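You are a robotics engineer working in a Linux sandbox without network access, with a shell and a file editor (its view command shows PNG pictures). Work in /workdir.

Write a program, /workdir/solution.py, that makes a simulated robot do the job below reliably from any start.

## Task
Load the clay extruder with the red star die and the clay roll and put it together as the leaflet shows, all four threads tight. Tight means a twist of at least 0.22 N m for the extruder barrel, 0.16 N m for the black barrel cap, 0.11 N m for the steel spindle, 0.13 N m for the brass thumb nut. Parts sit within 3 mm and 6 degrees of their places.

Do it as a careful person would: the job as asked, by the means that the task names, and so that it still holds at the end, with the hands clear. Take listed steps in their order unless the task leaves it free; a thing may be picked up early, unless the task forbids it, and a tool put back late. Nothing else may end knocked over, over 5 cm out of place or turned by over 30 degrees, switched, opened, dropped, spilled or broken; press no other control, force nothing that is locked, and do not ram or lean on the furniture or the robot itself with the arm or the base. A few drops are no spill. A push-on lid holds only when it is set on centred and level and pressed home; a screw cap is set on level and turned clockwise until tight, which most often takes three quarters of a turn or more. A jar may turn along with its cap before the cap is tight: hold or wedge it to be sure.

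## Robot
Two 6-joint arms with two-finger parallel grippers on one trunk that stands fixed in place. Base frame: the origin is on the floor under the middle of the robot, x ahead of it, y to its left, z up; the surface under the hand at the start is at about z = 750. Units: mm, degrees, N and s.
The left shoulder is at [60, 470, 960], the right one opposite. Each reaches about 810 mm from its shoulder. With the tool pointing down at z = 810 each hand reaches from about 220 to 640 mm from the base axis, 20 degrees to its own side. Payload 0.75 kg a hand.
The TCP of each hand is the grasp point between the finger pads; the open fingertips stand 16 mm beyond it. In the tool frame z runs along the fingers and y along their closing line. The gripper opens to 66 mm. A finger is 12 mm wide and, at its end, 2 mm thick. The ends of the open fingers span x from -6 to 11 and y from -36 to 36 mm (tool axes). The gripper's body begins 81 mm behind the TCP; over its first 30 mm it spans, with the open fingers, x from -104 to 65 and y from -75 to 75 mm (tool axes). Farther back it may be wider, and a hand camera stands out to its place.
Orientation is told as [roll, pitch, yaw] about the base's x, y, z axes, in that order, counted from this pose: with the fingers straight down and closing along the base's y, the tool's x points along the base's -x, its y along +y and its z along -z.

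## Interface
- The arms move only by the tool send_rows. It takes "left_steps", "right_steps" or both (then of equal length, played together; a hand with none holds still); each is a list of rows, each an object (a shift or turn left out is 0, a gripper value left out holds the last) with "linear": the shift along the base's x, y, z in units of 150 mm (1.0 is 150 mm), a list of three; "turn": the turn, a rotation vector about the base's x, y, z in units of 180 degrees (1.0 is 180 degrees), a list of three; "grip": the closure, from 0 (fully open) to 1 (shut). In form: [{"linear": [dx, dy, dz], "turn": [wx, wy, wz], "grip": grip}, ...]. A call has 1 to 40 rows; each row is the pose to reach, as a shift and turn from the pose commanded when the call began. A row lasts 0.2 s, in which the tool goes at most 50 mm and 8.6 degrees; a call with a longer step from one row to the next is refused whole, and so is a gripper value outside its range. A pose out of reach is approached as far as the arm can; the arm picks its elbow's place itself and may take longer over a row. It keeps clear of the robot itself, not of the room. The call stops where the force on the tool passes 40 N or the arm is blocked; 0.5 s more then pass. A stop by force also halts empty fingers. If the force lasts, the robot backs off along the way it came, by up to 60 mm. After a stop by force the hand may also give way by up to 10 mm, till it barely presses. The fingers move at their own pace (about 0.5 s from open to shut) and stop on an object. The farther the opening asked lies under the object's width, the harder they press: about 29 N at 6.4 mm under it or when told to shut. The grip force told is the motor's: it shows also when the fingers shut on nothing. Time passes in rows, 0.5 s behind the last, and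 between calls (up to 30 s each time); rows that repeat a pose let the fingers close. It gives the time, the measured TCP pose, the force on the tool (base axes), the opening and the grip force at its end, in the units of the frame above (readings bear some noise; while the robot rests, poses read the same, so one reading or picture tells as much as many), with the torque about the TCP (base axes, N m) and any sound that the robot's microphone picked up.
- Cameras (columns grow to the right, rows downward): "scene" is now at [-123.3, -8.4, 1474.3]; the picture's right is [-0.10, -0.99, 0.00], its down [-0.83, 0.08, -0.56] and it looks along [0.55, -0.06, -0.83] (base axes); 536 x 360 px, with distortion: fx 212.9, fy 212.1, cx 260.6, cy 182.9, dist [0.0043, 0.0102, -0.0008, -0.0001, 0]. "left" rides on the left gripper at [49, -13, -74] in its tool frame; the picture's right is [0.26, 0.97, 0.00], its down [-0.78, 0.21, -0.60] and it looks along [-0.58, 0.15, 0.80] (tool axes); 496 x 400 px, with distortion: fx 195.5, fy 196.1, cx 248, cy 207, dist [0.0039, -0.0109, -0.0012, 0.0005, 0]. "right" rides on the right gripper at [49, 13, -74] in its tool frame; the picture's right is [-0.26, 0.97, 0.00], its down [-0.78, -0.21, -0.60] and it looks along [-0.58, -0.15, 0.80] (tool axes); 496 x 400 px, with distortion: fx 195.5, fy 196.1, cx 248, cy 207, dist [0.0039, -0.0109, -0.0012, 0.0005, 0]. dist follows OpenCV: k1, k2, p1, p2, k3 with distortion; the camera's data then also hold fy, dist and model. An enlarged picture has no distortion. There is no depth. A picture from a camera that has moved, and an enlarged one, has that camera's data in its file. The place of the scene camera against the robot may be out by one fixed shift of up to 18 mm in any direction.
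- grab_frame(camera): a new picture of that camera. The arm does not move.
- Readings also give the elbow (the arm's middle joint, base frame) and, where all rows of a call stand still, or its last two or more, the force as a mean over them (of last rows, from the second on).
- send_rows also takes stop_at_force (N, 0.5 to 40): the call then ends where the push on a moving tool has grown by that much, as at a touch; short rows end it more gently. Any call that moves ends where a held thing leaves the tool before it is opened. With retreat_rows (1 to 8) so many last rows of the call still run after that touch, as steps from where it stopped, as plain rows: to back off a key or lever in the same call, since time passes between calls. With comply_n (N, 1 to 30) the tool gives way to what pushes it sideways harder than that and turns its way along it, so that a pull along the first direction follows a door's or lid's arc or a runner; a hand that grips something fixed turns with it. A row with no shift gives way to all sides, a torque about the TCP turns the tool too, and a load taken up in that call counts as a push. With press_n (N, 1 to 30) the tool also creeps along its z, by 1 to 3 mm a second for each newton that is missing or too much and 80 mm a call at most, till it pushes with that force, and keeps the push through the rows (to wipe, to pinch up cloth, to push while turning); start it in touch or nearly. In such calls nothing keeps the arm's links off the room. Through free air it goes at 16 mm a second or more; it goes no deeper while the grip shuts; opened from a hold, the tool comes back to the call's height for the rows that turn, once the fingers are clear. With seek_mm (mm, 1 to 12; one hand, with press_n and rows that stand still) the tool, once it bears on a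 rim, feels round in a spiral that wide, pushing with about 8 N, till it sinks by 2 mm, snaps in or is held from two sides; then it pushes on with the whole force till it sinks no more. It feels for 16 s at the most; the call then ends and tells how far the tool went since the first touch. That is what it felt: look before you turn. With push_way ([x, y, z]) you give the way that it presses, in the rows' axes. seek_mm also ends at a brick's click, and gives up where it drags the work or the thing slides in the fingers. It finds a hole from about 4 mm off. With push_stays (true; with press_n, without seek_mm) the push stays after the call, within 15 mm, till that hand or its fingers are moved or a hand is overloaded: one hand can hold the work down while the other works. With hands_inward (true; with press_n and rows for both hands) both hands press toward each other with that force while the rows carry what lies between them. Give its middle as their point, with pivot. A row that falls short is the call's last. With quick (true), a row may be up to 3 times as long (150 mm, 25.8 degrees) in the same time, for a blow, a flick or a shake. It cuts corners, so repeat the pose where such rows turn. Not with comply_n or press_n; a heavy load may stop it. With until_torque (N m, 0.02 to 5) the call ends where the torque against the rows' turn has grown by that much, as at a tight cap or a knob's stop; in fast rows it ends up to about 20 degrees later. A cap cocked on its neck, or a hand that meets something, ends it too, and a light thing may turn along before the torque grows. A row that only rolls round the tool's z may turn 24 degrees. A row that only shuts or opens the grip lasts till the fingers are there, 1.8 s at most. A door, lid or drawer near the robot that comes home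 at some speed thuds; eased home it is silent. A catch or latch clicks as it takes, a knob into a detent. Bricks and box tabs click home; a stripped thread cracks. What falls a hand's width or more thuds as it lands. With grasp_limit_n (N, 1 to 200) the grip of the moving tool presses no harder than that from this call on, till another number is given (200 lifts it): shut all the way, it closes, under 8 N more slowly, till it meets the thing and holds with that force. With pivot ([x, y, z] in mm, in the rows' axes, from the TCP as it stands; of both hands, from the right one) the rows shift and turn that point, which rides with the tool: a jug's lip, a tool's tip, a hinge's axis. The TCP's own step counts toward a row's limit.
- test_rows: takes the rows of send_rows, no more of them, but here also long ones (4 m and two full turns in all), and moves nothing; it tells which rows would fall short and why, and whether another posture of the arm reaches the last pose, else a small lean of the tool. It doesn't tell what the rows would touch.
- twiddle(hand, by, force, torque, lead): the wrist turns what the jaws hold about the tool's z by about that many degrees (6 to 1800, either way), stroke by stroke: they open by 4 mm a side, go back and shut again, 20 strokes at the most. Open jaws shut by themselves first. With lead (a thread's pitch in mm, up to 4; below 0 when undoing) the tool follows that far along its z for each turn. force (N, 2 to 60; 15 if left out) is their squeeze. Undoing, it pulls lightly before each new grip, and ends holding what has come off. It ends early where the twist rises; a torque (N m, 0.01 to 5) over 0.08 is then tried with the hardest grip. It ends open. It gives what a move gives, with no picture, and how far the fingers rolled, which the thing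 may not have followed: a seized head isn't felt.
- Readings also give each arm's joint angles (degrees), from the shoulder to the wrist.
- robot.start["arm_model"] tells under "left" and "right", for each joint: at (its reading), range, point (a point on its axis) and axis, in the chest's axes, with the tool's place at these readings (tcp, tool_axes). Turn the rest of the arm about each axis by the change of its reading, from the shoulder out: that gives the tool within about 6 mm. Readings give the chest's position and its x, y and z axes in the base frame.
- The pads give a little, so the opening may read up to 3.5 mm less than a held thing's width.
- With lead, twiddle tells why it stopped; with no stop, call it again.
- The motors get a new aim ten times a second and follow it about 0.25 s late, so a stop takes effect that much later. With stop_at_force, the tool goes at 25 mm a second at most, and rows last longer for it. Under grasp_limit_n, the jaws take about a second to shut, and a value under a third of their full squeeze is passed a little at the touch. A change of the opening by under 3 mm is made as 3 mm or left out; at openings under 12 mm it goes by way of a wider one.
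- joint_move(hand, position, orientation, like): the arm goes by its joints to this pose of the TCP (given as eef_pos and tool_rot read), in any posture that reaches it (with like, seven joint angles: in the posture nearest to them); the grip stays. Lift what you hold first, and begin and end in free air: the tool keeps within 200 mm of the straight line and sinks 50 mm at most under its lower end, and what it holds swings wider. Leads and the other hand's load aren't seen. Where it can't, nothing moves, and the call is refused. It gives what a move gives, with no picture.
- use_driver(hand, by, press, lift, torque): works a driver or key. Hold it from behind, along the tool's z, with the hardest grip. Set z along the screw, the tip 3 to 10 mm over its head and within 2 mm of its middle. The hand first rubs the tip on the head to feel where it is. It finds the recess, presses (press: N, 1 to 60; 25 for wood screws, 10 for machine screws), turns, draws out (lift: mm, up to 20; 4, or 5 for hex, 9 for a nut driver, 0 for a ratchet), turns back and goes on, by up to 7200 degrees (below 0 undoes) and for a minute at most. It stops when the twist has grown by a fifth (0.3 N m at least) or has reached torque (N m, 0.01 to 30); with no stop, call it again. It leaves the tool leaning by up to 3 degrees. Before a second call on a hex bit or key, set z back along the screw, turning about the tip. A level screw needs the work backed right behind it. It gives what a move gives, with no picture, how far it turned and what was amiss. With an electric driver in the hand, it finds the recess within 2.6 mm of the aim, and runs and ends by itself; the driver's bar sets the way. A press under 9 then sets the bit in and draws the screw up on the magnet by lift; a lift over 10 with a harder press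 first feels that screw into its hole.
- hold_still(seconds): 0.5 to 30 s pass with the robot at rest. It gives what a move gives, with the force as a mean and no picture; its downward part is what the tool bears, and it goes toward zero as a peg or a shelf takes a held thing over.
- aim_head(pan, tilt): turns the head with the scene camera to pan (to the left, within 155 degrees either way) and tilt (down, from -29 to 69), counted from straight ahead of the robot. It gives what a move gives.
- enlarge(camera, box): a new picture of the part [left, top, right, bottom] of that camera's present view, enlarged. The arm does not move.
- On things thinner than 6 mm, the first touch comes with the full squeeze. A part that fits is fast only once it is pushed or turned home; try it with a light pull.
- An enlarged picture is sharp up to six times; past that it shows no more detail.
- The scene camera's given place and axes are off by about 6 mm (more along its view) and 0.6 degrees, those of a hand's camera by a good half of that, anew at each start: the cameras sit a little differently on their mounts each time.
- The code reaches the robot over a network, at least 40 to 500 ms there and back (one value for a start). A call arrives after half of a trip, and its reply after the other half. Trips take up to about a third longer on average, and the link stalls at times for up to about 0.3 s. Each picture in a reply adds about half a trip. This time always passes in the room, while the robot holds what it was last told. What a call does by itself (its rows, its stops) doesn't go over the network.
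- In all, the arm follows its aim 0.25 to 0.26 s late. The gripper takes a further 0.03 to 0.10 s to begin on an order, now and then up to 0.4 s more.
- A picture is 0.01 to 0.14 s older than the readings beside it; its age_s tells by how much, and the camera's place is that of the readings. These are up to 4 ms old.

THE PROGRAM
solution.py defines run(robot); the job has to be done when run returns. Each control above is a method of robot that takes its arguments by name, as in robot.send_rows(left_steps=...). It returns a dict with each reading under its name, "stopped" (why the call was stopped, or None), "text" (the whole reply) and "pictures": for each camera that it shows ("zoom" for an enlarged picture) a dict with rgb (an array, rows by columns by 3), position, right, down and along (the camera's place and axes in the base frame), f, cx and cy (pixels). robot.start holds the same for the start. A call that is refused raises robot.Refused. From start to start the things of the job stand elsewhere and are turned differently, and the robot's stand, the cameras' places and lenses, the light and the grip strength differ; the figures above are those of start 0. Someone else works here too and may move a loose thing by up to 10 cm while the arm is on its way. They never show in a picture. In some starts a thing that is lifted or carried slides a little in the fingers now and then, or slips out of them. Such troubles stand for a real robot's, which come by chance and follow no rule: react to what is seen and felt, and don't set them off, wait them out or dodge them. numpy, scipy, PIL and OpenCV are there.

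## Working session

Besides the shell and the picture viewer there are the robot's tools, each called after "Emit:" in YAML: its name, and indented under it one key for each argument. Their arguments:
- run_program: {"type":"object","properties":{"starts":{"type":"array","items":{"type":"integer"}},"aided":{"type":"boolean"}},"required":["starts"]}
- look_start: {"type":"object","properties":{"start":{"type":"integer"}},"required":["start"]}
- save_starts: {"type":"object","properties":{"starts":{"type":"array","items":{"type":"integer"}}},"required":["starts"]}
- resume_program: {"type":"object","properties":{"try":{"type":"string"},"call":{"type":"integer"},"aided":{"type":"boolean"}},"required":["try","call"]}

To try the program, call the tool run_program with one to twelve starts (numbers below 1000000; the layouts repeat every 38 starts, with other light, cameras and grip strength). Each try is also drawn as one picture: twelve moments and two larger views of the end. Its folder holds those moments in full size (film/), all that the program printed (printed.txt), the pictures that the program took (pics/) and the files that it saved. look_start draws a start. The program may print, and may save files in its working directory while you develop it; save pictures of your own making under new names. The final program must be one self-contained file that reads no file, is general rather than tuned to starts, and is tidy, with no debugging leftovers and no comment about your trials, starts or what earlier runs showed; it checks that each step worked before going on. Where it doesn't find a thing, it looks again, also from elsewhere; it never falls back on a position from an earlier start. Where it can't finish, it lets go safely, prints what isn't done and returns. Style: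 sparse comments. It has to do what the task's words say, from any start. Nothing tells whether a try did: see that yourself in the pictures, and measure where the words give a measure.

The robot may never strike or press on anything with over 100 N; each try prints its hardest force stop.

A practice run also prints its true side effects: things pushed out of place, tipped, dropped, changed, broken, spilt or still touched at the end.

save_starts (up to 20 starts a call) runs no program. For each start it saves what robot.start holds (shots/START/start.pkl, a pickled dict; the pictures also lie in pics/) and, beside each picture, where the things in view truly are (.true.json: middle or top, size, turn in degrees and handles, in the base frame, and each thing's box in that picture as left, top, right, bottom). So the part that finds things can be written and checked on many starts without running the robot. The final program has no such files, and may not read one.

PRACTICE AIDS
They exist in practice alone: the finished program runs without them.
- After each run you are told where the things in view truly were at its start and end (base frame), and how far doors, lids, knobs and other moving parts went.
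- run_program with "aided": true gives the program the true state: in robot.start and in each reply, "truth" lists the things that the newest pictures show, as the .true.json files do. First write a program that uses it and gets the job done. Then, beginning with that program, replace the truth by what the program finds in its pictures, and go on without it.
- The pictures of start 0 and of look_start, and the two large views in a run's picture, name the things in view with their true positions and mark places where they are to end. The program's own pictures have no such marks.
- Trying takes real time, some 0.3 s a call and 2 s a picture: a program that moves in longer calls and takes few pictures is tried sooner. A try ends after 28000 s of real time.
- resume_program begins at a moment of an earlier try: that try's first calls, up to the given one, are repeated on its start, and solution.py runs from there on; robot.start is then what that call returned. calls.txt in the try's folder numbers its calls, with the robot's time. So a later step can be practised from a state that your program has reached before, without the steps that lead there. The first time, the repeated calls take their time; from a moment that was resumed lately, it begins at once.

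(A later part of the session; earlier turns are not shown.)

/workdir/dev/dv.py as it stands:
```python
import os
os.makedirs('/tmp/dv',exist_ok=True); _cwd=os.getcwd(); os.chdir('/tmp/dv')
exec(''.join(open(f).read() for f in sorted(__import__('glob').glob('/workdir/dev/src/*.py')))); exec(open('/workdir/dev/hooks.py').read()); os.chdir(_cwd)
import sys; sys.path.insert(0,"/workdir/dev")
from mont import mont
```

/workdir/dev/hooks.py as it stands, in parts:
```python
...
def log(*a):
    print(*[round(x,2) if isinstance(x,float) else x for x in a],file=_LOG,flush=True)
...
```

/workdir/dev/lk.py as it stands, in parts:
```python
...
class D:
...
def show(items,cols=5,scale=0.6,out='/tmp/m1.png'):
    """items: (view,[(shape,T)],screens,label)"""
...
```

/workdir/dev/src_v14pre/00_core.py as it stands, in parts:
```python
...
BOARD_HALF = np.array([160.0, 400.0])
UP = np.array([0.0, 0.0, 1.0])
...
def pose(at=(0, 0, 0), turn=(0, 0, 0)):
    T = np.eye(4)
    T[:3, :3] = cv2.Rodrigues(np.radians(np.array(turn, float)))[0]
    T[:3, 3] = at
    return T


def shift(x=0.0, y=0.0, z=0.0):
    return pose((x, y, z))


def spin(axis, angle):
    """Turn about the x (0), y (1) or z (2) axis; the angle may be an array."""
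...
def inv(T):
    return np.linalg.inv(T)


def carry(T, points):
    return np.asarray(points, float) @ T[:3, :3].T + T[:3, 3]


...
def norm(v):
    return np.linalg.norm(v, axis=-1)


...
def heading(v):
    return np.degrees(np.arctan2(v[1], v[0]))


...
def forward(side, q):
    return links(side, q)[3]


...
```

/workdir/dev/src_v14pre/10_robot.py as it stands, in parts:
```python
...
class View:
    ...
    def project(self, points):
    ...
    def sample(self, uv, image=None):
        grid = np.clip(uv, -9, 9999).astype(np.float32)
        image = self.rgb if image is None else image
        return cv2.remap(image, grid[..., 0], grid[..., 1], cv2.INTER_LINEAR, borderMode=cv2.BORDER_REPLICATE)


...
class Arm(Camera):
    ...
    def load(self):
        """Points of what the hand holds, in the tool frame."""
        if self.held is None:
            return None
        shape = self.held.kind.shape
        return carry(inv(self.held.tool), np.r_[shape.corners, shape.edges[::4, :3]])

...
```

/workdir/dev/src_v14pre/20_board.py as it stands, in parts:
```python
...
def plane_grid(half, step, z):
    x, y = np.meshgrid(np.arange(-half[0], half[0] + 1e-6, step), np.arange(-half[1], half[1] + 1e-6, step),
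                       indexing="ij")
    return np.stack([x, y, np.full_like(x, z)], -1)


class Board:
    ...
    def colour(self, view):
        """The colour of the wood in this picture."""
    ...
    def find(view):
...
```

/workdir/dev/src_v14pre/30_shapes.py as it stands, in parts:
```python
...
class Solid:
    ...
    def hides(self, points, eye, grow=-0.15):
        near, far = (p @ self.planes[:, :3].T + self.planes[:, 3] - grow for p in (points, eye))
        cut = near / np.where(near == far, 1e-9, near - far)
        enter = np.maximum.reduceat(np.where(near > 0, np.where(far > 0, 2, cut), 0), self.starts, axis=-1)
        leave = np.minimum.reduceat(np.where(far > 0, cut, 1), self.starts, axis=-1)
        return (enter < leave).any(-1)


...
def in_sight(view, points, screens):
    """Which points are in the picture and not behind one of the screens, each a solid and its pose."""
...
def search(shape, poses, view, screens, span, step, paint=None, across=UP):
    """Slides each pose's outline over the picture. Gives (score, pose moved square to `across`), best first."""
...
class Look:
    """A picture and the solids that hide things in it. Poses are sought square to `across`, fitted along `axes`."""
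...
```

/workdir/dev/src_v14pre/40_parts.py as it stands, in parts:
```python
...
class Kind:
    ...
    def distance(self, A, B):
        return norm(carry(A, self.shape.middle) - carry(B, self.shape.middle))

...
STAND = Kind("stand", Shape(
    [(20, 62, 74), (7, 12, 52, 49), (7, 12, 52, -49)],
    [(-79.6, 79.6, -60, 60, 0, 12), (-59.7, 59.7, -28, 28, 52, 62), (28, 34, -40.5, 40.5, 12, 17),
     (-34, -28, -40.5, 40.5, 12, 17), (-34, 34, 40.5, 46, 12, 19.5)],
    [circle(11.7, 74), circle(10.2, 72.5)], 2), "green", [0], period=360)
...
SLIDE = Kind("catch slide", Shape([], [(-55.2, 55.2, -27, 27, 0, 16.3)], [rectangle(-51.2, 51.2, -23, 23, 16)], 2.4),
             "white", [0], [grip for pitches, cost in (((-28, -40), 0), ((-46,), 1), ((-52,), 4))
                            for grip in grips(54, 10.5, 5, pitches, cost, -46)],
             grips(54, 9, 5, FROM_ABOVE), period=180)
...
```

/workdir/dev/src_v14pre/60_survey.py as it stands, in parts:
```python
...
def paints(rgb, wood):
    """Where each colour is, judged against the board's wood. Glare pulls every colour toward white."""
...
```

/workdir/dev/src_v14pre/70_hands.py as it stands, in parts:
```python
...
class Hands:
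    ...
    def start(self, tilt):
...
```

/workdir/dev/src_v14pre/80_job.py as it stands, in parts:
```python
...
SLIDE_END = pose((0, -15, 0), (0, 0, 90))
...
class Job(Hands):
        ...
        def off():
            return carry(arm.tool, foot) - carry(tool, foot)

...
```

```bash
cd /workdir/dev; cat > /tmp/st1.py <<'E'
exec(open('/workdir/dev/lk.py').read())
rows=collections.defaultdict(list)
for f in sorted(glob.glob('/workdir/runs/05[0125]_start*/log.txt')):
    kind=None; cur=None
    for l in open(f):
        m=re.search(r'\| ?\d+ plan (\S+ ?[a-z]*) ',l)
        if m: kind=m.group(1).strip()
        m=re.search(r' strokes (\w+) (-?\d+) \S+ (\d+) \[(.*?)\] \[(.*?)\]',l)
        if m:
            side=1 if m.group(1)=='left' else -1; q=np.array(m.group(5).split(),float); T=forward(side,q)
            cur=[f.split('/')[-2],m.group(1),int(m.group(2)),int(m.group(3)),[],[]]; rows[kind].append(cur); last=None
        m=re.search(r' stroke (\S+) (\S+) (\S+) (\S+) \[(.*?)\]',l)
        if m:
            t=float(m.group(1)); off=np.array(m.group(5).split(),float)
            if last is not None and abs(last-t-cur[3])<0.1:
                y=T[:3,1]; a=np.cross(y,UP); cur[4].append(off@y); cur[5].append(off@a)
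            last=t
for k,v in rows.items():
    print(k)
    print('  '+'; '.join(f"{c[0][1:3]}s{c[0][9:]} {c[1][0]}{c[2]}/{c[3]}: {c[4][0]:.1f}>{c[4][-1]:.1f}" for c in v if len(c[4])>2))
E
python3 /tmp/st1.py; cat > /tmp/st2.py <<'E'
import glob,re,numpy as np
for f in sorted(glob.glob('/workdir/runs/05[25]_start*/log.txt')):
    out=[]
    for l in open(f):
        m=re.search(r' slide (\d+) (\S+) \[(.*?)\] \[(.*?)\] T\((-?\d+),(-?\d+)\)',l)
        if m:
            if m.group(1)=='4' and out: out.append('||')
            F=np.array(m.group(4).split(),float); d=np.hypot(int(m.group(5)),int(m.group(6)))
            out.append(f"{float(m.group(2)):.1f}/{np.linalg.norm(F):.0f}N/{d:.0f}")
    print(f.split('/')[-2][1:].replace('_start','s'),*out)
E
python3 /tmp/st2.py
```

```text
barrel
  50s124 r-28/120: -3.1>-3.2; 50s130 l-40/50: -0.6>-0.3; 50s48 r-28/120: -1.6>-1.9; 50s49 r0/120: -0.2>-0.2; 50s77 r-40/90: 0.8>1.1; 50s78 r-15/120: 0.6>0.3; 50s79 l0/120: -0.4>-0.7; 50s80 l-28/120: 2.1>2.3; 50s84 l-28/90: -1.0>-0.6; 50s86 r-28/120: -1.2>-2.2; 50s88 l-40/90: 0.9>1.3; 50s90 l-28/120: -2.6>-3.0; 51s114 l-28/120: 1.3>0.7; 51s117 l0/120: -0.2>-0.6; 51s122 l-28/120: 1.3>1.1; 51s124 r-28/120: -0.9>-1.5; 51s126 l-40/90: 0.9>1.5; 51s132 r-40/70: -0.1>0.3; 51s45 r-15/120: -0.3>-0.4; 51s48 r-28/120: -1.5>-2.2; 51s78 r-15/120: 0.2>0.2; 51s79 l0/120: -0.4>-0.5; 51s83 r-15/120: -0.2>-0.6; 51s89 l-15/120: 1.1>1.2; 52s115 r-40/90: 0.6>1.1; 52s116 r-15/120: 0.1>-0.0; 52s118 l-28/120: 2.1>2.3; 52s119 l-28/70: -2.3>-1.8; 52s120 l-28/120: 0.5>0.2; 52s123 l-28/90: -1.4>-1.3; 52s125 r0/120: -0.2>-0.2; 52s128 l-28/120: -3.4>-3.9; 52s129 l-28/90: -1.5>-1.6; 52s131 l-15/120: -0.2>-0.4; 52s133 r-40/70: -0.8>-0.6; 55s22 r-28/90: 1.9>2.2; 55s25 l-40/90: 1.1>1.5; 55s27 l-40/70: -1.7>-1.7; 55s59 r-28/90: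 -1.9>-1.5; 55s60 r-28/90: -0.2>0.3; 55s61 r-15/120: -0.3>-0.3; 55s62 r-40/90: -1.3>-1.0; 55s63 l-40/90: 1.3>1.9; 55s64 l-28/120: -0.8>-0.5; 55s66 r-40/70: 0.9>1.4; 55s67 l-15/120: 0.3>0.1; 55s96 r-40/90: -0.7>-0.4
barrel cap
  50s124 r-40/120: -1.1>-1.4; 50s130 l-90/70: 0.4>1.4; 50s48 r-40/120: -1.7>-1.8; 50s49 r0/120: -0.9>-0.6; 50s77 r-40/70: 0.6>0.7; 50s78 r-40/120: -0.3>0.0; 50s79 l-15/120: 0.1>-0.0; 50s80 l-28/90: 1.0>1.3; 50s84 l-40/90: 0.9>0.8; 50s86 r-40/120: -2.7>-2.8; 50s88 l-40/70: -1.5>-1.3; 50s90 l-40/120: -3.8>-3.9; 51s114 l-40/120: 1.2>1.2; 51s117 l-15/120: -1.0>-0.8; 51s122 l-28/90: 0.4>0.6; 51s124 r-40/120: -2.0>-2.0; 51s126 l-40/70: -1.5>-1.0; 51s132 r-40/70: -0.7>-0.6; 51s45 r-28/120: -1.3>-1.0; 51s48 r-40/120: -1.6>-1.4; 51s78 r-40/120: 0.4>0.2; 51s79 l-15/120: 0.0>-0.2; 51s83 r-28/120: -2.2>-1.8; 51s89 l-28/120: 1.9>1.6; 52s115 r-40/70: 0.1>-0.1; 52s116 r-40/120: 0.6>0.2; 52s118 l-28/90: 1.2>1.7; 52s119 l-40/90: -2.3>-2.4; 52s120 l-40/120: 0.1>0.2; 52s123 l-40/90: -0.3>-0.3; 52s125 r0/120: -0.2>-0.4; 52s128 l-40/120: -4.8>-4.8; 52s129 l-40/90: -0.1>-0.1; 52s131 l-28/120: -0.4>-1.0; 52s133 r-40/70: -0.3>-0.1; 55s22 r-40/90: 2.1>2.9; 55s25 l-40/70: -0.2>0.4; 55s27 l-90/90: -0.2>0.8; 55s59 r-40/90: -0.6>-0.4; 55s60 r-40/90: 3.2>3.8; 55s61 r-28/120: -1.1>-0.8; 55s62 r-40/90: -0.5>-0.4; 55s63 l-90/90: 2.4>4.2; 55s64 l-40/120: -0.8>-0.4; 55s66 r-40/70: 0.3>0.7; 55s67 l-28/120: 0.7>0.8; 55s96 r-40/70: -1.7>-1.9
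spindle
  50s124 r-28/90: -1.5>-1.8; 50s130 l-90/90: 0.4>0.9; 50s48 r-28/90: -0.9>-1.0; 50s49 r0/120: 0.1>0.2; 50s77 r-90/90: 2.5>3.2; 50s78 r-40/120: 0.7>0.7; 50s79 l-28/120: -0.1>-0.3; 50s80 l-40/90: 4.1>4.5; 50s84 l-40/90: 0.9>1.3; 50s86 r-28/90: -1.0>-0.5; 50s88 l-90/90: 0.2>0.7; 50s90 l-40/90: -2.6>-2.5; 51s114 l-40/90: 0.6>0.7; 51s117 l-28/120: 0.0>-0.3; 51s122 l-40/90: 0.0>0.5; 51s124 r-28/90: -1.3>-1.3; 51s126 l-90/90: 0.9>1.0; 51s132 l-52/70: 0.3>1.0; 51s45 r-40/120: -0.3>-0.4; 51s48 r-28/90: -1.6>-1.5; 51s78 r-40/120: 0.8>0.6; 51s79 l-28/120: 0.0>-0.3; 51s83 r-40/120: -0.6>-0.3; 51s89 l-40/120: 2.3>2.2; 52s115 r-40/70: 2.0>2.5; 52s116 r-40/120: 0.5>0.5; 52s118 l-40/90: 3.2>4.1; 52s119 l-40/70: -1.0>-0.6; 52s120 l-40/90: -0.2>-0.1; 52s123 l-40/90: -0.3>-0.4; 52s125 r0/120: 0.2>-0.0; 52s128 l-40/90: -3.1>-3.0; 52s129 l-40/90: 0.3>0.8; 52s131 l-40/120: -0.6>-1.1; 52s133 r-90/90: -0.4>-0.5; 55s22 r-40/90: 0.5>1.8; 55s25 l-90/90: 2.5>11.3; 55s25 r-90/90: 1.6>0.7; 55s27 r-90/90: -1.1>-0.7; 55s59 r-40/90: -0.5>-0.1; 55s60 r-40/90: 0.8>1.3; 55s61 r-40/120: -1.7>-1.6; 55s62 r-40/70: 0.8>0.7; 55s63 l-90/90: -0.4>0.9; 55s64 l-40/90: 0.6>0.7; 55s66 r-90/90: 0.6>1.2; 55s67 l-40/120: -0.0>0.3; 55s96 r-40/70: -1.8>-1.2
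thumb nut
  50s124 r-40/90: -2.7>-2.9; 50s130 l-52/50: -0.1>0.3; 50s48 r-40/90: -2.4>-2.8; 50s49 r0/120: -0.5>-0.5; 50s77 r-40/50: -0.6>-0.3; 50s78 r-40/90: -0.6>-0.7; 50s79 l-28/120: -0.0>-0.2; 50s80 l-40/90: 1.5>2.4; 50s84 l-40/90: 0.7>1.1; 50s86 r-40/90: -2.3>-2.3; 50s88 l-52/70: -0.8>-0.3; 50s90 l-40/90: -1.2>-1.2; 51s114 l-40/90: 0.2>0.3; 51s117 l-28/120: -0.9>-0.7; 51s122 l-40/90: -0.1>0.6; 51s124 r-40/90: 2.5>2.2; 51s126 l-52/70: -0.0>0.6; 51s132 r-52/70: -1.1>-0.9; 51s45 r-40/90: -1.2>-0.6; 51s48 r-40/90: -1.8>-1.8; 51s78 r-40/90: -0.7>-0.6; 51s79 l-28/120: 0.2>-0.0; 51s83 r-40/90: -1.9>-1.1; 51s89 l-40/120: 1.3>1.4; 52s115 r-40/50: 0.3>0.6; 52s116 r-40/90: 0.1>0.4; 52s118 l-40/90: 1.5>2.1; 52s119 l-40/70: -1.0>-0.4; 52s120 l-40/90: 0.2>0.3; 52s123 l-40/90: -0.5>-0.9; 52s125 r0/120: -0.9>-1.0; 52s128 l-40/90: -1.6>-1.1; 52s129 l-40/70: -0.2>-0.1; 52s131 l-40/90: -0.4>-0.0; 52s133 r-52/70: -0.5>0.5; 55s22 r-40/70: 1.5>2.3; 55s25 l-52/70: -1.3>-0.1; 55s27 l-52/70: -1.3>-0.6; 55s59 r-40/70: -2.1>-1.6; 55s60 r-40/70: 1.6>2.1; 55s61 r-40/120: -1.7>-1.6; 55s62 r-40/70: -0.7>-0.5; 55s63 l-52/70: -1.0>-0.2; 55s64 l-40/90: 0.3>0.5; 55s66 r-52/70: 0.0>1.0; 55s67 l-40/120: 0.0>-0.2; 55s96 r-40/50: -0.5>-0.3
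52s115 2.9/14N/26 7.7/20N/21 10.4/20N/18 14.1/20N/15 14.5/28N/14 14.7/28N/14
52s116 1.6/6N/26 5.3/8N/22 9.3/12N/18 11.3/15N/16 13.4/17N/14 13.8/22N/14
52s118 3.9/14N/25 7.7/12N/21 10.7/14N/18 14.1/15N/15 14.4/22N/15 14.7/28N/15
52s119 3.7/15N/20 8.3/15N/16 9.2/19N/15 9.9/19N/15 10.2/33N/15
52s120 2.8/6N/21 4.1/16N/20 10.0/13N/14 10.2/21N/14 10.4/35N/15
52s123 3.0/13N/24 7.5/14N/20 9.5/16N/18 13.2/19N/14 13.5/24N/14 13.9/32N/14
52s125 -0.4/7N/30 4.7/13N/24 7.8/14N/21 12.7/12N/16 14.6/13N/14 14.7/14N/14
52s128 4.9/20N/21 7.2/13N/19 10.4/18N/16 12.6/24N/14 12.5/26N/14 12.7/27N/14
52s129 3.5/12N/27 6.6/16N/24 9.8/12N/20 13.1/14N/17 15.9/20N/15 16.1/25N/14 16.6/35N/14
52s131 1.2/17N/24 7.3/15N/18 8.5/16N/17 10.7/23N/15 11.0/25N/15 11.5/31N/14
52s133 2.9/14N/25 6.4/10N/22 8.8/17N/20 13.9/16N/15 13.9/22N/15 14.4/31N/14
52s162
55s22 3.5/15N/25 9.3/13N/19 11.8/16N/17 13.8/21N/15 14.2/30N/15 14.9/38N/15
55s25 4.0/16N/25 6.8/17N/22 10.4/21N/19 13.4/20N/15 15.1/22N/14 15.5/31N/15 16.1/39N/15
55s27 1.3/21N/20 5.1/18N/16 7.3/16N/14 7.1/24N/14 7.6/26N/14 || 0.8/19N/30 1.0/19N/27 3.2/15N/25 5.6/16N/23 9.8/18N/19 13.8/15N/15 14.5/18N/15
55s59 2.5/19N/26 6.8/14N/21 9.5/19N/18 12.4/18N/16 13.8/12N/15 13.9/19N/15
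55s60 4.2/10N/26 8.3/10N/22 10.6/13N/20 15.3/13N/16 15.9/24N/15 16.6/34N/14 || 2.2/15N/23 6.6/11N/19 9.7/14N/16 11.0/25N/15 11.4/32N/15 12.6/41N/15
55s61 1.1/11N/22 3.8/8N/19 8.2/10N/15 8.7/16N/15 8.8/20N/14 || 12.6/11N/47 14.1/11N/46 14.6/15N/45 15.0/15N/44 15.5/11N/45 16.7/14N/45 18.4/10N/47 19.9/14N/48 26.8/10N/56 || 0.8/12N/24 4.6/10N/20 8.0/15N/17 9.7/18N/15 10.4/24N/15
55s62 3.7/15N/25 9.2/9N/19 11.3/19N/17 13.8/21N/15 14.1/15N/15 14.5/33N/14
55s63 1.3/17N/28 8.1/19N/21 10.4/18N/19 12.4/19N/17 14.8/24N/15 15.1/31N/15 15.3/30N/14
55s64 3.8/11N/29 6.9/11N/26 9.7/15N/23 13.8/9N/19 16.9/15N/16 18.4/19N/15 18.7/22N/14
55s66 3.3/17N/25 6.7/18N/21 9.9/15N/18 12.8/16N/15 13.8/23N/14 14.0/21N/14
55s67 3.9/14N/25 6.6/15N/23 7.7/19N/22 11.0/19N/18 14.6/18N/15 14.9/26N/14
55s96 2.9/10N/25 7.0/6N/21 10.5/17N/18 13.0/14N/15 13.5/9N/15 13.7/26N/14
```

```bash
cd /workdir/dev; cat src/30_shapes.py | sed -n '95,266p'; cat dv.py
```

```text
            if norm(d) > radius + 1:
                for a in np.arctan2(d[1], d[0]) + np.array([-1, 1]) * np.arccos(radius / norm(d)):
                    foot = [x + radius * np.cos(a), radius * np.sin(a)]
                    edges.append(segment(foot + [low], foot + [high]))
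                    insets.append(0 * edges[-1][:, :3])
        edges, insets = np.concatenate(edges), np.concatenate(insets)
        return np.c_[edges[:, :3] + insets, edges[:, 3:]][~self.hides(edges[:, :3], eye)]


def detail(whole, shape):
    """A piece of a larger solid, to be fitted by itself."""
    shape.hides = whole.hides
    return shape


def tapered_square(*levels):
    """Corners and edges of a post with these (half width, height)."""
    rings = [[(x * half, y * half, z) for x, y in ((1, 1), (-1, 1), (-1, -1), (1, -1))] for half, z in levels]
    edges = [segment(ring[k - 1], ring[k], 1.2) for ring in rings for k in range(4)]
    edges += [segment(a, b, 1.0) for low, high in zip(rings, rings[1:]) for a, b in zip(low, high)]
    return np.reshape(rings, (-1, 3)), edges


def in_sight(view, points, screens):
    """Which points are in the picture and not behind one of the screens, each a solid and its pose."""
    free = (view.margin(view.project(points)) > 3) & ((points - view.eye) @ view.pose[:3, 2] > 5)
    for solid, T in screens:
        if free.any():
            back = inv(T)
            free[free] = ~solid.hides(carry(back, points[free]), carry(back, view.eye), grow=0.8)
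    return free


def drawn(shape, T, view, screens=()):
    """Visible edge points in the shape's frame, their pixels, the normals there and their shares of the whole."""
    edges = shape.outline(carry(inv(T), view.eye))
    edges = edges[in_sight(view, carry(T, edges[:, :3]), screens)]
    uv = view.project(carry(T, edges[:, :3]))
    along = view.project(carry(T, edges[:, :3] + 0.02 * edges[:, 3:])) - uv
    return edges[:, :3], uv, unit(along)[:, ::-1] * [1, -1], norm(along) / max(norm(along).sum(), 1e-9)


def pixels_per_mm(view, points):
    return view.focal[0] / np.maximum((points - view.eye) @ view.pose[:3, 2], 10)


def shading(view):
    """Brightness and colour channels in which a step of 1 is a clear edge."""
    if not hasattr(view, "shading"):
        log = np.log(cv2.GaussianBlur(view.rgb.astype(np.float32), (0, 0), 0.7) + 25)
        view.shading = np.dstack([5 * log.mean(2), 9 * (log[..., 0] - log[..., 1]), 7 * (log[..., 1] - log[..., 2])])
    return view.shading


def nearest_edges(view, uv, normals, reach, length):
    """Offset along each normal to the likeliest edge, and that edge's strength between 0 and 1."""
    offsets = np.arange(-np.ceil(reach) - 5, np.ceil(reach) + 5.1, 0.5)
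    line = uv[:, None] + normals[:, None] * offsets[:, None]
    aside = length * normals[:, None, ::-1] * [1, -1]
    halves = [sum(view.sample(line + k * way * aside, shading(view)) for k in (0.35, 1)) / 2 for way in (1, -1)]
    sharp, soft = (gaussian_filter1d(halves, s, axis=2, order=1, mode="nearest") for s in (1.4, 7.0))
    step = 9 * np.sqrt(np.maximum((sharp - 0.7 * soft).prod(0).sum(-1), 0))
    middle, before, after = step[:, 1:-1], step[:, :-2], step[:, 2:]
    strength = middle / (middle + 0.5) * ((middle >= before) & (middle >= after)) * (np.abs(offsets[1:-1]) <= reach)
    best = (strength * np.exp(-0.7 * (offsets[1:-1] / reach) ** 2)).argmax(1)
    b, m, a, s = (v[np.arange(len(uv)), best] for v in (before, middle, after, strength))
    return offsets[1:-1][best] + 0.25 * np.clip((b - a) / np.minimum(b - 2 * m + a, -1e-6), -1, 1), s


def fit_shape(shape, T, view, screens, spread, reaches, axes=np.eye(3)):
    """Fits a pose to edges; spread holds the prior's turns and shifts along the axes.

    Gives the share of the visible edges that the picture bears out, also in the worst direction, and the pose."""
    prior, basis = T, np.kron(np.eye(2), axes)
    H = basis / np.square(spread) @ basis.T
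    for reach in reaches:
        points, uv, normals, shares = drawn(shape, T, view, screens)
        if len(points) < 8:
            return 0.0, T
        scales = pixels_per_mm(view, carry(T, points))
        scale = min(np.median(scales), 6.0)
        zoom, pixels = np.maximum(scales / scale, 0.8), max(reach * scale, 1.5)
        offset, strength = nearest_edges(view, uv, normals * zoom[:, None], pixels, np.clip(scale, 1.2, 4))
        target, noise = np.sum(uv * normals, 1) + offset * zoom, pixels * zoom / 3
        for _ in range(4):
            centre, world = carry(T, shape.middle), carry(T, points)
            uv = view.project(world)
            slope = np.stack([np.sum((view.project(world + 0.1 * d) - uv) * normals, 1) for d in np.eye(3)], 1) * 10
            J, r = np.c_[np.cross(world - centre, slope) * np.pi / 180, slope], target - np.sum(uv * normals, 1)
            weighted = J * (strength / (1 + (r / noise) ** 2) ** 2 / (2 * noise) ** 2)[:, None]
            back = np.r_[turn_between(T, prior), carry(prior, shape.middle) - centre]
            x = np.linalg.solve(H + weighted.T @ J, H @ back + weighted.T @ r)
            T = nudged(T, x[3:], x[:3], centre)
    hits = np.clip(2.6 * strength - 0.35, 0, 1) * (np.abs(r) < 2.6 * noise)
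    borne, every, few = (normals.T * hits * shares) @ normals, (normals.T * shares) @ normals, np.eye(2) / len(hits)
    worst = np.linalg.eigvals(np.linalg.solve(every + few, borne + hits @ shares * few)).real.min()
    return (hits @ shares + worst) / 2, T


def pooled(field, stride, pad):
    size = (stride + 1) | 1
    field = cv2.GaussianBlur(cv2.dilate(field, np.ones((size, size), np.uint8)), (0, 0), 0.4 * stride)
    return np.pad(field[::stride, ::stride], pad)


def edge_fields(view):
    """Edge strength in eight directions."""
    if not hasattr(view, "fields"):
        sharp = 0.6 * (shading(view) - 0.7 * cv2.GaussianBlur(shading(view), (0, 0), 3.5))
        gx, gy = cv2.Sobel(sharp, -1, 1, 0), cv2.Sobel(sharp, -1, 0, 1)
        xx, xy, yy = ((a * b).sum(2) for a, b in ((gx, gx), (gx, gy), (gy, gy)))
        step, angle = np.sqrt(xx + yy), np.arctan2(2 * xy, xx - yy)
        strength = step ** 2 / (step ** 2 + 0.16) * (step > 0.75 * cv2.dilate(step, np.ones((5, 5), np.uint8)))
        view.fields = [(strength * np.maximum(np.cos(angle - k * np.pi / 4), 0) ** 3).astype(np.float32)
                       for k in range(8)]
    return view.fields


def search(shape, poses, view, screens, span, step, paint=None, across=UP):
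    """Slides each pose's outline over the picture. Gives (score, pose moved square to `across`), best first."""
    scale = pixels_per_mm(view, carry(poses[0], shape.middle))
    stride = max(int(round(step * scale)), 1)
    cells = int(span * scale / stride) + 1
    fields = [pooled(field, stride, cells + 1) for field in edge_fields(view)]
    fields = [field - 0.7 * cv2.blur(field, (13, 13)) for field in fields]
    if paint is not None:
        fields.append(np.pad(cv2.blur(paint, (stride, stride))[::stride, ::stride], cells + 1))
    windows = np.lib.stride_tricks.sliding_window_view(np.array(fields), (2 * cells + 1,) * 2, axis=(1, 2))

    def around(layers, uv):
        column, row = np.round(uv / stride).astype(int).T + 1
        return windows[layers, row, column]

    found = []
    for T in poses:
        _, uv, normals, shares = drawn(shape, T, view, screens)
        if len(uv) < 12:
            continue
        ways = np.round(np.arctan2(normals[:, 1], normals[:, 0]) * 8 / np.pi).astype(int) % 8
        score = np.tensordot(shares, around(ways, uv), 1)
        if paint is not None:
            skin = carry(T, shape.skin[::len(shape.skin) // 90 + 1])
            score = score + 0.4 * around(8, np.clip(view.project(skin), 0, view.size - 1)).mean(0)
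        moved = (np.array(np.unravel_index(score.argmax(), score.shape))[::-1] - cells) * stride
        middle = carry(T, shape.middle)
        ray = view.ray(view.project(middle) + moved)
        found.append((score.max(), pose(view.eye + ray * ((middle - view.eye) @ across) / (ray @ across) - middle) @ T))
    return sorted(found, key=lambda pair: -pair[0])


class Look:
    """A picture and the solids that hide things in it. Poses are sought square to `across`, fitted along `axes`."""

    def __init__(self, view, screens, across=UP, axes=np.eye(3)):
        self.view, self.screens, self.across, self.axes = view, screens, across, axes

    def fit(self, shape, T, spread, reaches=(2.5, 1.5, 0.8, 0.45)):
        return fit_shape(shape, T, self.view, self.screens, spread, reaches, self.axes)

    def find(self, shape, guesses, span, spread):
        """(support, pose) of the best fit within span of a guess; the first guess is favoured."""
        found = [T for some in (guesses[:1], guesses[1:]) if some for _, T in search(
            shape, some, self.view, self.screens, span, 0.6, across=self.across)[:min(4 + len(some) // 8, 16)]]
        fits = [self.fit(shape, T, spread) for T in found + guesses[:1]]
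        counts = [len(drawn(shape, T, self.view, self.screens)[0]) for _, T in fits]
        fits = [(support * min(count / 30, 1) ** 0.5, T) for (support, T), count in zip(fits, counts)]

        def merit(fit):
            moved = norm(carry(fit[1], shape.middle) - carry(guesses[0], shape.middle))
            return fit[0] - min(0.008 * (moved + norm(turn_between(guesses[0], fit[1]))), 0.1)

        return max(fits, key=merit)
import os
os.makedirs('/tmp/dv',exist_ok=True); _cwd=os.getcwd(); os.chdir('/tmp/dv')
exec(''.join(open(f).read() for f in sorted(__import__('glob').glob('/workdir/dev/src/*.py')))); exec(open('/workdir/dev/hooks.py').read()); os.chdir(_cwd)
import sys; sys.path.insert(0,"/workdir/dev")
from mont import mont
```

```bash
cd /workdir/dev; cat > /tmp/fs.py <<'E'
exec(open('/workdir/dev/lk.py').read())
import types
items=[]
for f in sorted(glob.glob('/workdir/runs/05[0125]_start*/log.txt')):
    L=open(f).read().split('\n')
    for i,l in enumerate(L):
        if 'inspect catch' in l:
            v=int(re.search(r'look v(\d+)',L[i-1]).group(1)) if 'look v' in L[i-1] else None
            if v is None: continue
            d=D(f[:-7]+f'v{v:03d}.pkl'); stand=d.T
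            m=re.search(r'\[(.*?)\] (\S+) (T.*)',l); off=np.array(m.group(1).split(),float); yaw=float(m.group(2))
            away=(inv(stand)@np.r_[d.view.eye,1])[1]>0
            goal=stand@shift(z=12)@SLIDE_END; seen=goal@pose(off,(0,0,yaw))
            sc=[(k.shape,T) for k,T in d.places.items() if k not in(SLIDE,STAND)]+[(STAND.shape,stand)]
            look=Look(d.view,sc)
            res=[]
            for g in (seen,goal@shift(-6),goal@shift(5)):
                s,T=look.find(SLIDE.shape,[g]+[g@shift(x) for x in(-4,4)],7,(0.2,0.2,2.5,4,4,0.5)); o=inv(goal)@T; res.append(f'{s:.2f} {o[0,3]:5.1f} {o[1,3]:4.1f} {heading(o[:,0]):4.1f}')
            print(d.name,'AWAY' if away else '    ',off[:2],yaw,'|',' | '.join(res),m.group(3)[:10])
            if away: items.append((d.view,[(SLIDE.shape,T)],sc,d.name))
show(items,3,1.1)
E
python3 /tmp/fs.py
```

```text
s124v100      [-48.79   3.89] 1.5 | 0.50 -60.1  3.8  1.5 | 0.25  -5.2  0.2  0.1 | 0.29   5.3  0.2 -0.0 T(-78,5) z
s130v099      [-1. -0.] -1.5 | 0.82  -3.3  0.4 -1.9 | 0.93 -15.1  0.6 -1.2 | 0.89   2.5  0.2 -1.7 T(-15,0) z
s48v102      [-0.  1.] 0.0 | 0.79  -2.3  0.8  0.2 | 0.79  -2.4  0.8  0.2 | 0.76   2.9  0.8  0.3 T(-15,1) z
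s49v101      [-0.5   0.01] 1.5 | 0.71  -1.7 -0.7  0.4 | 0.78  -1.7 -0.8  0.2 | 0.77  -1.7 -0.8  0.2 T(-3,15) z
s77v098      [-1.  0.] -3.0 | 0.96  -0.9  0.6 -2.1 | 0.90  -0.9  0.9 -1.3 | 0.97   2.0  0.8 -1.1 T(-15,1) z
s78v103      [0. 0.] -1.5 | 0.85  -0.0  1.2  0.1 | 0.85  -0.1  1.3  0.2 | 0.94  -2.3  3.1  0.2 T(-14,1) z
s79v116      [0. 0.] -0.0 | 0.75  -0.4 -0.3 -0.8 | 0.76 -12.6 -3.0 -0.8 | 0.81   2.4 -3.1 -0.5 T(-15,-1) 
s80v096      [-1.  0.] -3.0 | 0.84  -0.8  0.3 -2.2 | 0.85  -3.0  0.5 -2.1 | 0.85  -3.0  0.5 -2.1 T(-15,1) z
s84v101      [-0.5   0.01] 1.5 | 0.72  -2.4 -2.8 -0.2 | 0.59  -5.6 -0.8  0.0 | 0.79   3.1 -0.8  0.0 T(-14,-1) 
s86v091      [-0.  0.] -1.5 | 0.80  -0.3  0.5 -0.7 | 0.82   2.7  0.5 -0.9 | 0.92   2.7  0.5 -0.6 T(-15,1) z
s88v096      [-0.5   0.01] 1.5 | 0.77  -0.3 -0.5  1.4 | 0.75  -0.3 -0.5  1.4 | 0.75  -0.3 -0.5  1.4 T(-15,-4) 
s90v099      [-0.  0.] 0.0 | 0.80  -0.2  0.7  0.4 | 0.80  -0.2  0.7  0.3 | 0.81   2.6  0.6  0.1 T(-15,1) z
s114v101      [-1.  0.] -0.0 | 1.00  -2.5  0.6  0.3 | 1.00  -2.5  0.6  0.3 | 0.99   2.7  0.6  0.3 T(-14,1) z
s117v092      [-0.97 -2.  ] 0.0 | 0.98  -2.7 -4.0  0.5 | 0.88 -12.3 -4.1  0.5 | 0.91   2.7 -3.9  0.6 T(-15,-1) 
s122v111      [-0.  0.] 1.5 | 0.76  -0.1 -1.1 -0.1 | 0.76  -0.2 -1.1 -0.2 | 0.86   3.0 -1.1 -0.1 T(-14,-2) 
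s126v094      [0.03 2.  ] 0.0 | 0.96   0.1  1.5 -0.0 | 0.96   0.1  1.5 -0.1 | 0.96   3.2  1.5  0.0 T(-15,-2) 
s132v091      [-0.5  -0.01] 1.5 | 0.77  -0.3 -0.1  1.2 | 0.84 -14.2 -0.4  1.1 | 0.86   2.5 -0.1  1.1 T(-15,-1) 
s45v093 AWAY [0.5  0.01] -1.5 | 0.83  -2.4  1.6 -0.5 | 0.78  -2.5  1.1  0.0 | 0.87   3.1  1.1 -0.0 T(14,-2) z
s48v098      [0. 1.] -0.0 | 0.72  -2.4  0.6  0.1 | 0.70  -0.3  2.4  0.1 | 0.71   2.9  2.4  0.2 T(-15,1) z
s78v097      [0. 0.] 0.0 | 0.87   2.3  2.3  0.6 | 0.80   2.4  0.4  0.5 | 0.85   2.3  2.4  0.6 T(-15,1) z
s79v094      [ 2. -0.] 1.5 | 0.73  -0.1 -0.4  0.8 | 0.73  -0.2 -0.5  0.7 | 0.72   4.7 -0.4  0.7 T(-15,-1) 
s83v102 AWAY [1.5 1. ] -0.0 | 0.79   3.0  0.2 -0.2 | 0.79  -2.3 -3.1 -0.2 | 0.79   3.1  0.2 -0.2 T(14,-4) z
s89v117      [-0.97  1.  ] -0.0 | 0.78  -2.6  3.3 -0.7 | 0.74  -0.4  1.0 -0.6 | 0.77  -2.7  3.5 -0.5 T(-14,-3) 
s115v092      [0. 0.] -0.0 | 0.93  -0.2 -0.9  0.4 | 0.93  -0.2 -0.9  0.4 | 0.98  -2.3 -0.7  0.0 T(-15,-1) 
s116v094      [0. 0.] -1.5 | 0.81   0.1  0.8 -0.1 | 0.91  -2.0  0.8 -0.1 | 0.92   2.8  0.9  0.1 T(-14,1) z
s118v108      [-0. -1.] 0.0 | 0.78  -2.2 -0.5  0.1 | 0.65  -0.1 -0.5  0.1 | 0.76   3.2 -0.5  0.1 T(-15,0) z
s119v095      [-1.  0.] 0.0 | 0.87  -2.9 -0.2  1.0 | 0.87  -2.9 -0.2  1.0 | 0.91   2.3 -0.2  0.9 T(-15,0) z
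s120v096      [0.03 1.  ] -0.0 | 0.87  -2.2  1.5 -0.2 | 0.67  -0.1  1.4 -0.4 | 0.87   3.0  1.4 -0.4 T(-15,1) z
s123v097      [ 0. -0.] 1.5 | 0.74  -0.1 -0.9 -0.0 | 0.74  -0.2 -0.9 -0.1 | 0.77  -2.5 -0.9 -0.1 T(-15,-1) 
s125v099      [-0.5   0.01] 1.5 | 0.68  -1.5 -0.6  0.5 | 0.69  -1.5 -0.8  0.2 | 0.69  -1.5 -0.7  0.2 T(-3,14) z
s128v095      [0. 0.] 0.0 | 0.89  -0.2  0.4  0.5 | 0.89  -0.3  0.4  0.5 | 0.89  -0.2  0.4  0.5 T(-14,1) z
s129v094      [2. 0.] 0.0 | 0.90  -0.1 -3.4 -0.4 | 0.79  -7.3 -0.7 -0.2 | 0.86  -0.0 -0.8 -0.4 T(-15,0) z
s131v100      [0. 0.] 1.5 | 0.79  -2.2 -1.1 -0.0 | 0.68 -12.9 -3.3  0.5 | 0.76   3.0 -1.2 -0.1 T(-14,-2) 
s133v092      [0.53 1.  ] 0.0 | 0.97   2.6  1.6 -0.4 | 0.97   2.6  1.6 -0.4 | 0.97   2.7  1.6 -0.4 T(-14,2) z
s22v097      [-0.87 -2.05] 3.0 | 0.81   0.0 -0.1  2.5 | 0.75   1.0 -3.4 -0.1 | 0.94   0.9 -1.6 -0.2 T(-3,-15) 
s25v093      [-1.5  -0.03] -3.0 | 0.77  -3.6  0.7 -2.4 | 0.83 -13.9 -1.1 -1.9 | 0.91  -4.0 -1.5 -1.0 T(-16,2) z
s27v098 AWAY [6. 1.] 0.0 | 1.00   7.5  0.1  0.3 | 0.97  -2.4 -0.1  0.4 | 1.00   3.3  0.0  0.3 T(14,0) z1
s27v108 AWAY [-6.61  1.05] 6.0 | 0.82  -1.7  1.0  7.3 | 0.78  -5.2  5.8  0.4 | 0.82   6.7  6.0  0.9 T(16,-6) z
s59v104      [-1. -0.] -1.5 | 0.69   0.2  1.0  0.1 | 0.69   0.2  1.1  0.2 | 0.69   4.1  0.9 -0.0 T(2,15) z1
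s60v100      [-0.92 -2.02] 1.5 | 0.95   0.4  0.0  0.2 | 0.94   0.5 -3.0 -0.8 | 0.94   0.5 -3.0 -0.8 T(-4,-15) 
s61v093 AWAY [-2.5  0. ] -0.0 | 0.86   2.9 -0.6 -0.4 | 0.86   2.9 -0.6 -0.4 | 0.83   2.9  0.9 -0.1 T(15,-1) z
s61v121 AWAY [0. 0.] -0.0 | 0.97   2.5  0.0  1.0 | 0.97   2.5  0.0  1.0 | 0.97   2.5 -0.0  1.0 T(15,-1) z
s62v097      [-0.5   0.99] 1.5 | 0.82   2.9  0.7  0.3 | 0.74  -0.3  0.6  0.1 | 0.85   3.0  1.9 -0.1 T(-15,1) z
s63v091      [0. 0.] 1.5 | 0.99  -2.3 -1.3  0.3 | 0.93 -13.8 -1.4  0.3 | 0.99   3.0 -1.6  0.1 T(-14,-2) 
s64v101      [-1. -0.] 0.0 | 0.97  -0.5 -0.7 -0.9 | 0.97  -0.5 -0.7 -0.9 | 0.88  -2.6 -0.7 -1.1 T(-15,0) z
s66v096      [0.5  0.01] 1.5 | 0.82  -2.7 -0.2  1.4 | 0.61  -5.3 -0.2  1.2 | 0.88   2.5 -0.0  0.7 T(-15,0) z
s67v088      [-0.  0.] 1.5 | 0.75   3.1 -1.1  0.3 | 0.83   3.1 -1.4 -0.4 | 0.86   3.0 -1.4 -0.5 T(-14,-1) 
s96v090      [ 0. -0.] -1.5 | 0.97  -0.2  1.0 -0.3 | 0.97  -0.2  1.0  0.3 | 0.99  -2.4  1.3  0.4 T(-14,2) z
```

View /tmp/m1.png

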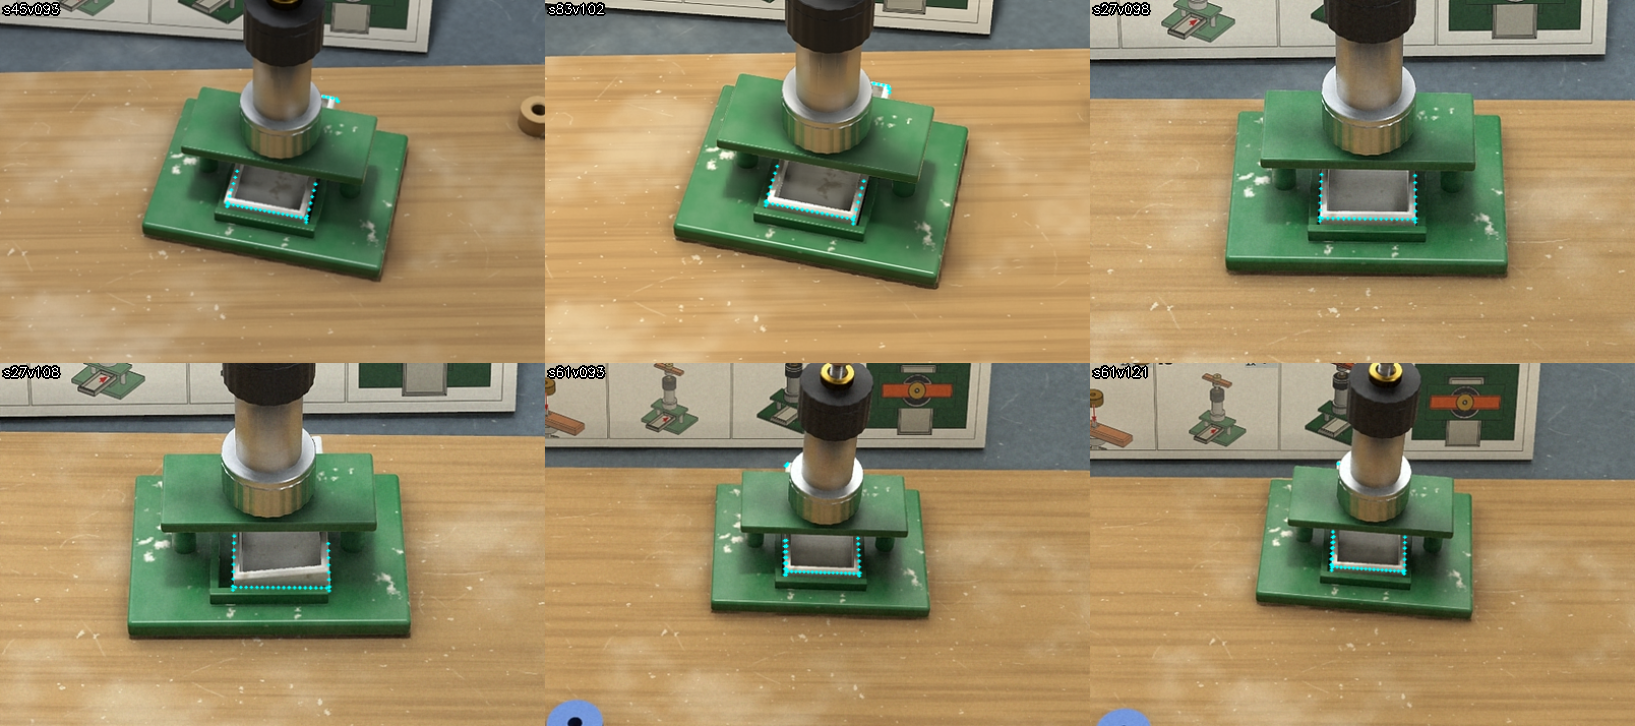

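```bash
cd /workdir/dev; cat > /tmp/fs2.py <<'E'
exec(open('/workdir/dev/lk.py').read())
def fs(d,frame,wood,lam):
    view,stand=d.view,d.T
    sc=[(k.shape,T) for k,T in d.places.items() if k not in(SLIDE,STAND)]
    points = carry(stand, plane_grid((70, 115), 1.0, 13.0)).reshape(-1, 3)
    on_board = (np.abs(carry(inv(frame), points)[:, :2]) < BOARD_HALF - 12).all(1)
    points = points[on_board & in_sight(view, points, sc + [(STAND.shape, stand)])]
    pale = view.sample(view.project(points)[None], paints(view.rgb, wood)["pale"])[0]
    def covered(T):
        return pale[SLIDE.shape.hides(carry(inv(T), points), carry(inv(T), view.eye), -0.6)]
    seen = home = stand @ shift(z=12) @ SLIDE_END
    along, aside = [shift(x) for x in range(-45, 10)], [shift(y=y) for y in range(-8, 9)]
    turns, finely = spin(2, np.arange(-12, 12.1, 1.5)), [shift(x / 2) for x in range(-8, 9)]
    for moves in (along, turns, aside, turns, aside, finely):
        seen = max((seen @ move for move in moves), key=lambda T: np.sum(covered(T) - 0.4)-lam*min(SLIDE.distance(T,home),10))
    o=inv(home)@seen
    prof=[np.sum(covered(seen@shift(x))-0.4)-np.sum(covered(seen)-0.4) for x in (-8,-4,-2,2,4,8)]
    return f'{o[0,3]:5.1f} {o[1,3]:4.1f} {heading(o[:,0]):4.1f}',np.round(prof)
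for f in sorted(glob.glob('/workdir/runs/05[015]_start*/log.txt')):
    L=open(f).read().split('\n')
    h=None
    for i,l in enumerate(L):
        if 'inspect catch' in l and 'look v' in L[i-1]:
            v=int(re.search(r'look v(\d+)',L[i-1]).group(1))
            d=D(f[:-7]+f'v{v:03d}.pkl'); away=(inv(d.T)@np.r_[d.view.eye,1])[1]>0
            if not away and not re.search('start(124|25|22|79|49|130|60)/',f): continue
            h=load(f[:-7]+'start.pkl')[1]
            wood=h.board.colour(d.view)
            r=[fs(d,h.board.frame,wood,lam) for lam in (0,4,8)]
            print(d.name,'AWAY' if away else '    ',*[x[0]+' |' for x in r],r[1][1],l.split('T(')[1][:8])
E
python3 /tmp/fs2.py
```

```text
Traceback (most recent call last):
  File "/tmp/fs2.py", line 28, in <module>
    wood=h.board.colour(d.view)
  File "<string>", line 547, in colour
AttributeError: 'Board' object has no attribute 'wood'
```

```bash
cd /workdir/dev; grep -n -A14 "def colour" src/20_board.py; grep -n "self.wood" src/20_board.py; sed -i "s/            wood=h.board.colour(d.view)/            if not hasattr(h.board,'wood'): h.board.wood=load('\/workdir\/runs\/055_start27\/start.pkl')[1].board.wood\n            wood=h.board.colour(d.view)/" /tmp/fs2.py; python3 /tmp/fs2.py
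```

```text
70:    def colour(self, view):
71-        """The colour of the wood in this picture."""
72-        uv, wood = view.project(self.grid[::4, ::4]), self.wood
73-        seen = view.sample(uv)
74-        bare = self.bare[::4, ::4] & (view.margin(uv) > 0) & (sum(tones(seen)[1:]) > 0.15) & (seen.max(2) > 60)
75-        for _ in range(2):
76-            if bare.sum() > 50:
77-                wood = np.median(seen[bare], 0)
78-                bare &= woody(seen, wood)
79-        return wood
80-
81-    def tiles_of(self, camera, wide=False):
82-        """Enlarged pictures of the board, or of the table round it too."""
83-        corners = block_corners(-130, 130, -143, 143, 0, 0)
84-        spots = itertools.product((-95, 95, 285)[:2 + wide], (-330, -110, 110, 330, -550, 550)[:4 + 2 * wide])
67:        self.wood = np.median(self.top[inside & (best > 0)], 0)
68:        self.bare = erode(woody(self.top, self.wood) & inside, 3)
72:        uv, wood = view.project(self.grid[::4, ::4]), self.wood
s124v100      -48.8  3.9  1.5 | -48.8  3.9  1.5 | -48.8  3.9  1.5 | [ 165.   83.   41.  -41.  -83. -215.] -78,5) z
s130v099       -1.0  0.0 -1.5 |  -1.0  0.0 -1.5 |  -0.5 -0.0 -1.5 | [-164.  -79.  -37.  -45. -110. -237.] -15,0) z
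s49v101       -0.5  0.0  1.5 |  -0.5  0.0  1.5 |  -0.5 -0.0  1.5 | [-104.  -70.  -32.  -64. -139. -288.] -3,15) z
s79v116        0.0 -0.0 -0.0 |   0.0 -0.0 -0.0 |   0.0 -0.0 -0.0 | [-161.  -73.  -31.  -67. -134. -265.] -15,-1) 
s45v093 AWAY   0.5  0.0 -1.5 |  -0.0 -0.0 -1.5 |  -0.0 -0.0 -1.5 | [-139.  -25.  -11.   -8.  -17.  -57.] 14,-2) z
s79v094        2.0  0.0  1.5 |   2.0  0.0  1.5 |   2.0  0.0  1.5 | [-168.  -78.  -36.  -54. -121. -254.] -15,-1) 
s83v102 AWAY   1.5  1.0  0.0 |   0.5  1.0  0.0 |   0.5  0.0  0.0 | [-123.  -26.  -12.   -6.  -21.  -88.] 14,-4) z
s22v097       -0.9 -2.0  3.0 |  -0.9 -2.0  3.0 |  -0.4 -2.0  3.0 | [-159.  -81.  -36.  -22.  -93. -282.] -3,-15) 
s25v093       -1.5 -0.0 -3.0 |  -1.5  0.0 -3.0 |  -1.0  0.0 -3.0 | [-165.  -77.  -33.  -48. -115. -248.] -16,2) z
s27v098 AWAY   6.0  1.0 -0.0 |  -0.0  0.0 -0.0 |  -0.0  0.0 -0.0 | [-68.  -2.  -1.   1.   2. -18.] 14,0) z1
s27v108 AWAY  -6.6  1.0  6.0 |   0.0  0.0  9.0 |   0.0  0.0  9.0 | [ -7.   4.   1.  -2.  -2. -32.] 16,-6) z
s60v100       -0.9 -2.0  1.5 |  -0.9 -2.0  1.5 |  -0.9 -2.0  1.5 | [-173.  -84.  -36.  -34. -109. -299.] -4,-15) 
s61v093 AWAY  -2.5  0.0  0.0 |   0.0  0.0  0.0 |   0.0  0.0  0.0 | [-66.  -1.   0.   0.   0. -21.] 15,-1) z
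s61v121 AWAY   0.0 -0.0  0.0 |   0.0 -0.0  0.0 |   0.0 -0.0  0.0 | [-52.  -2.  -1.  -0.  -0. -22.] 15,-1) z
```

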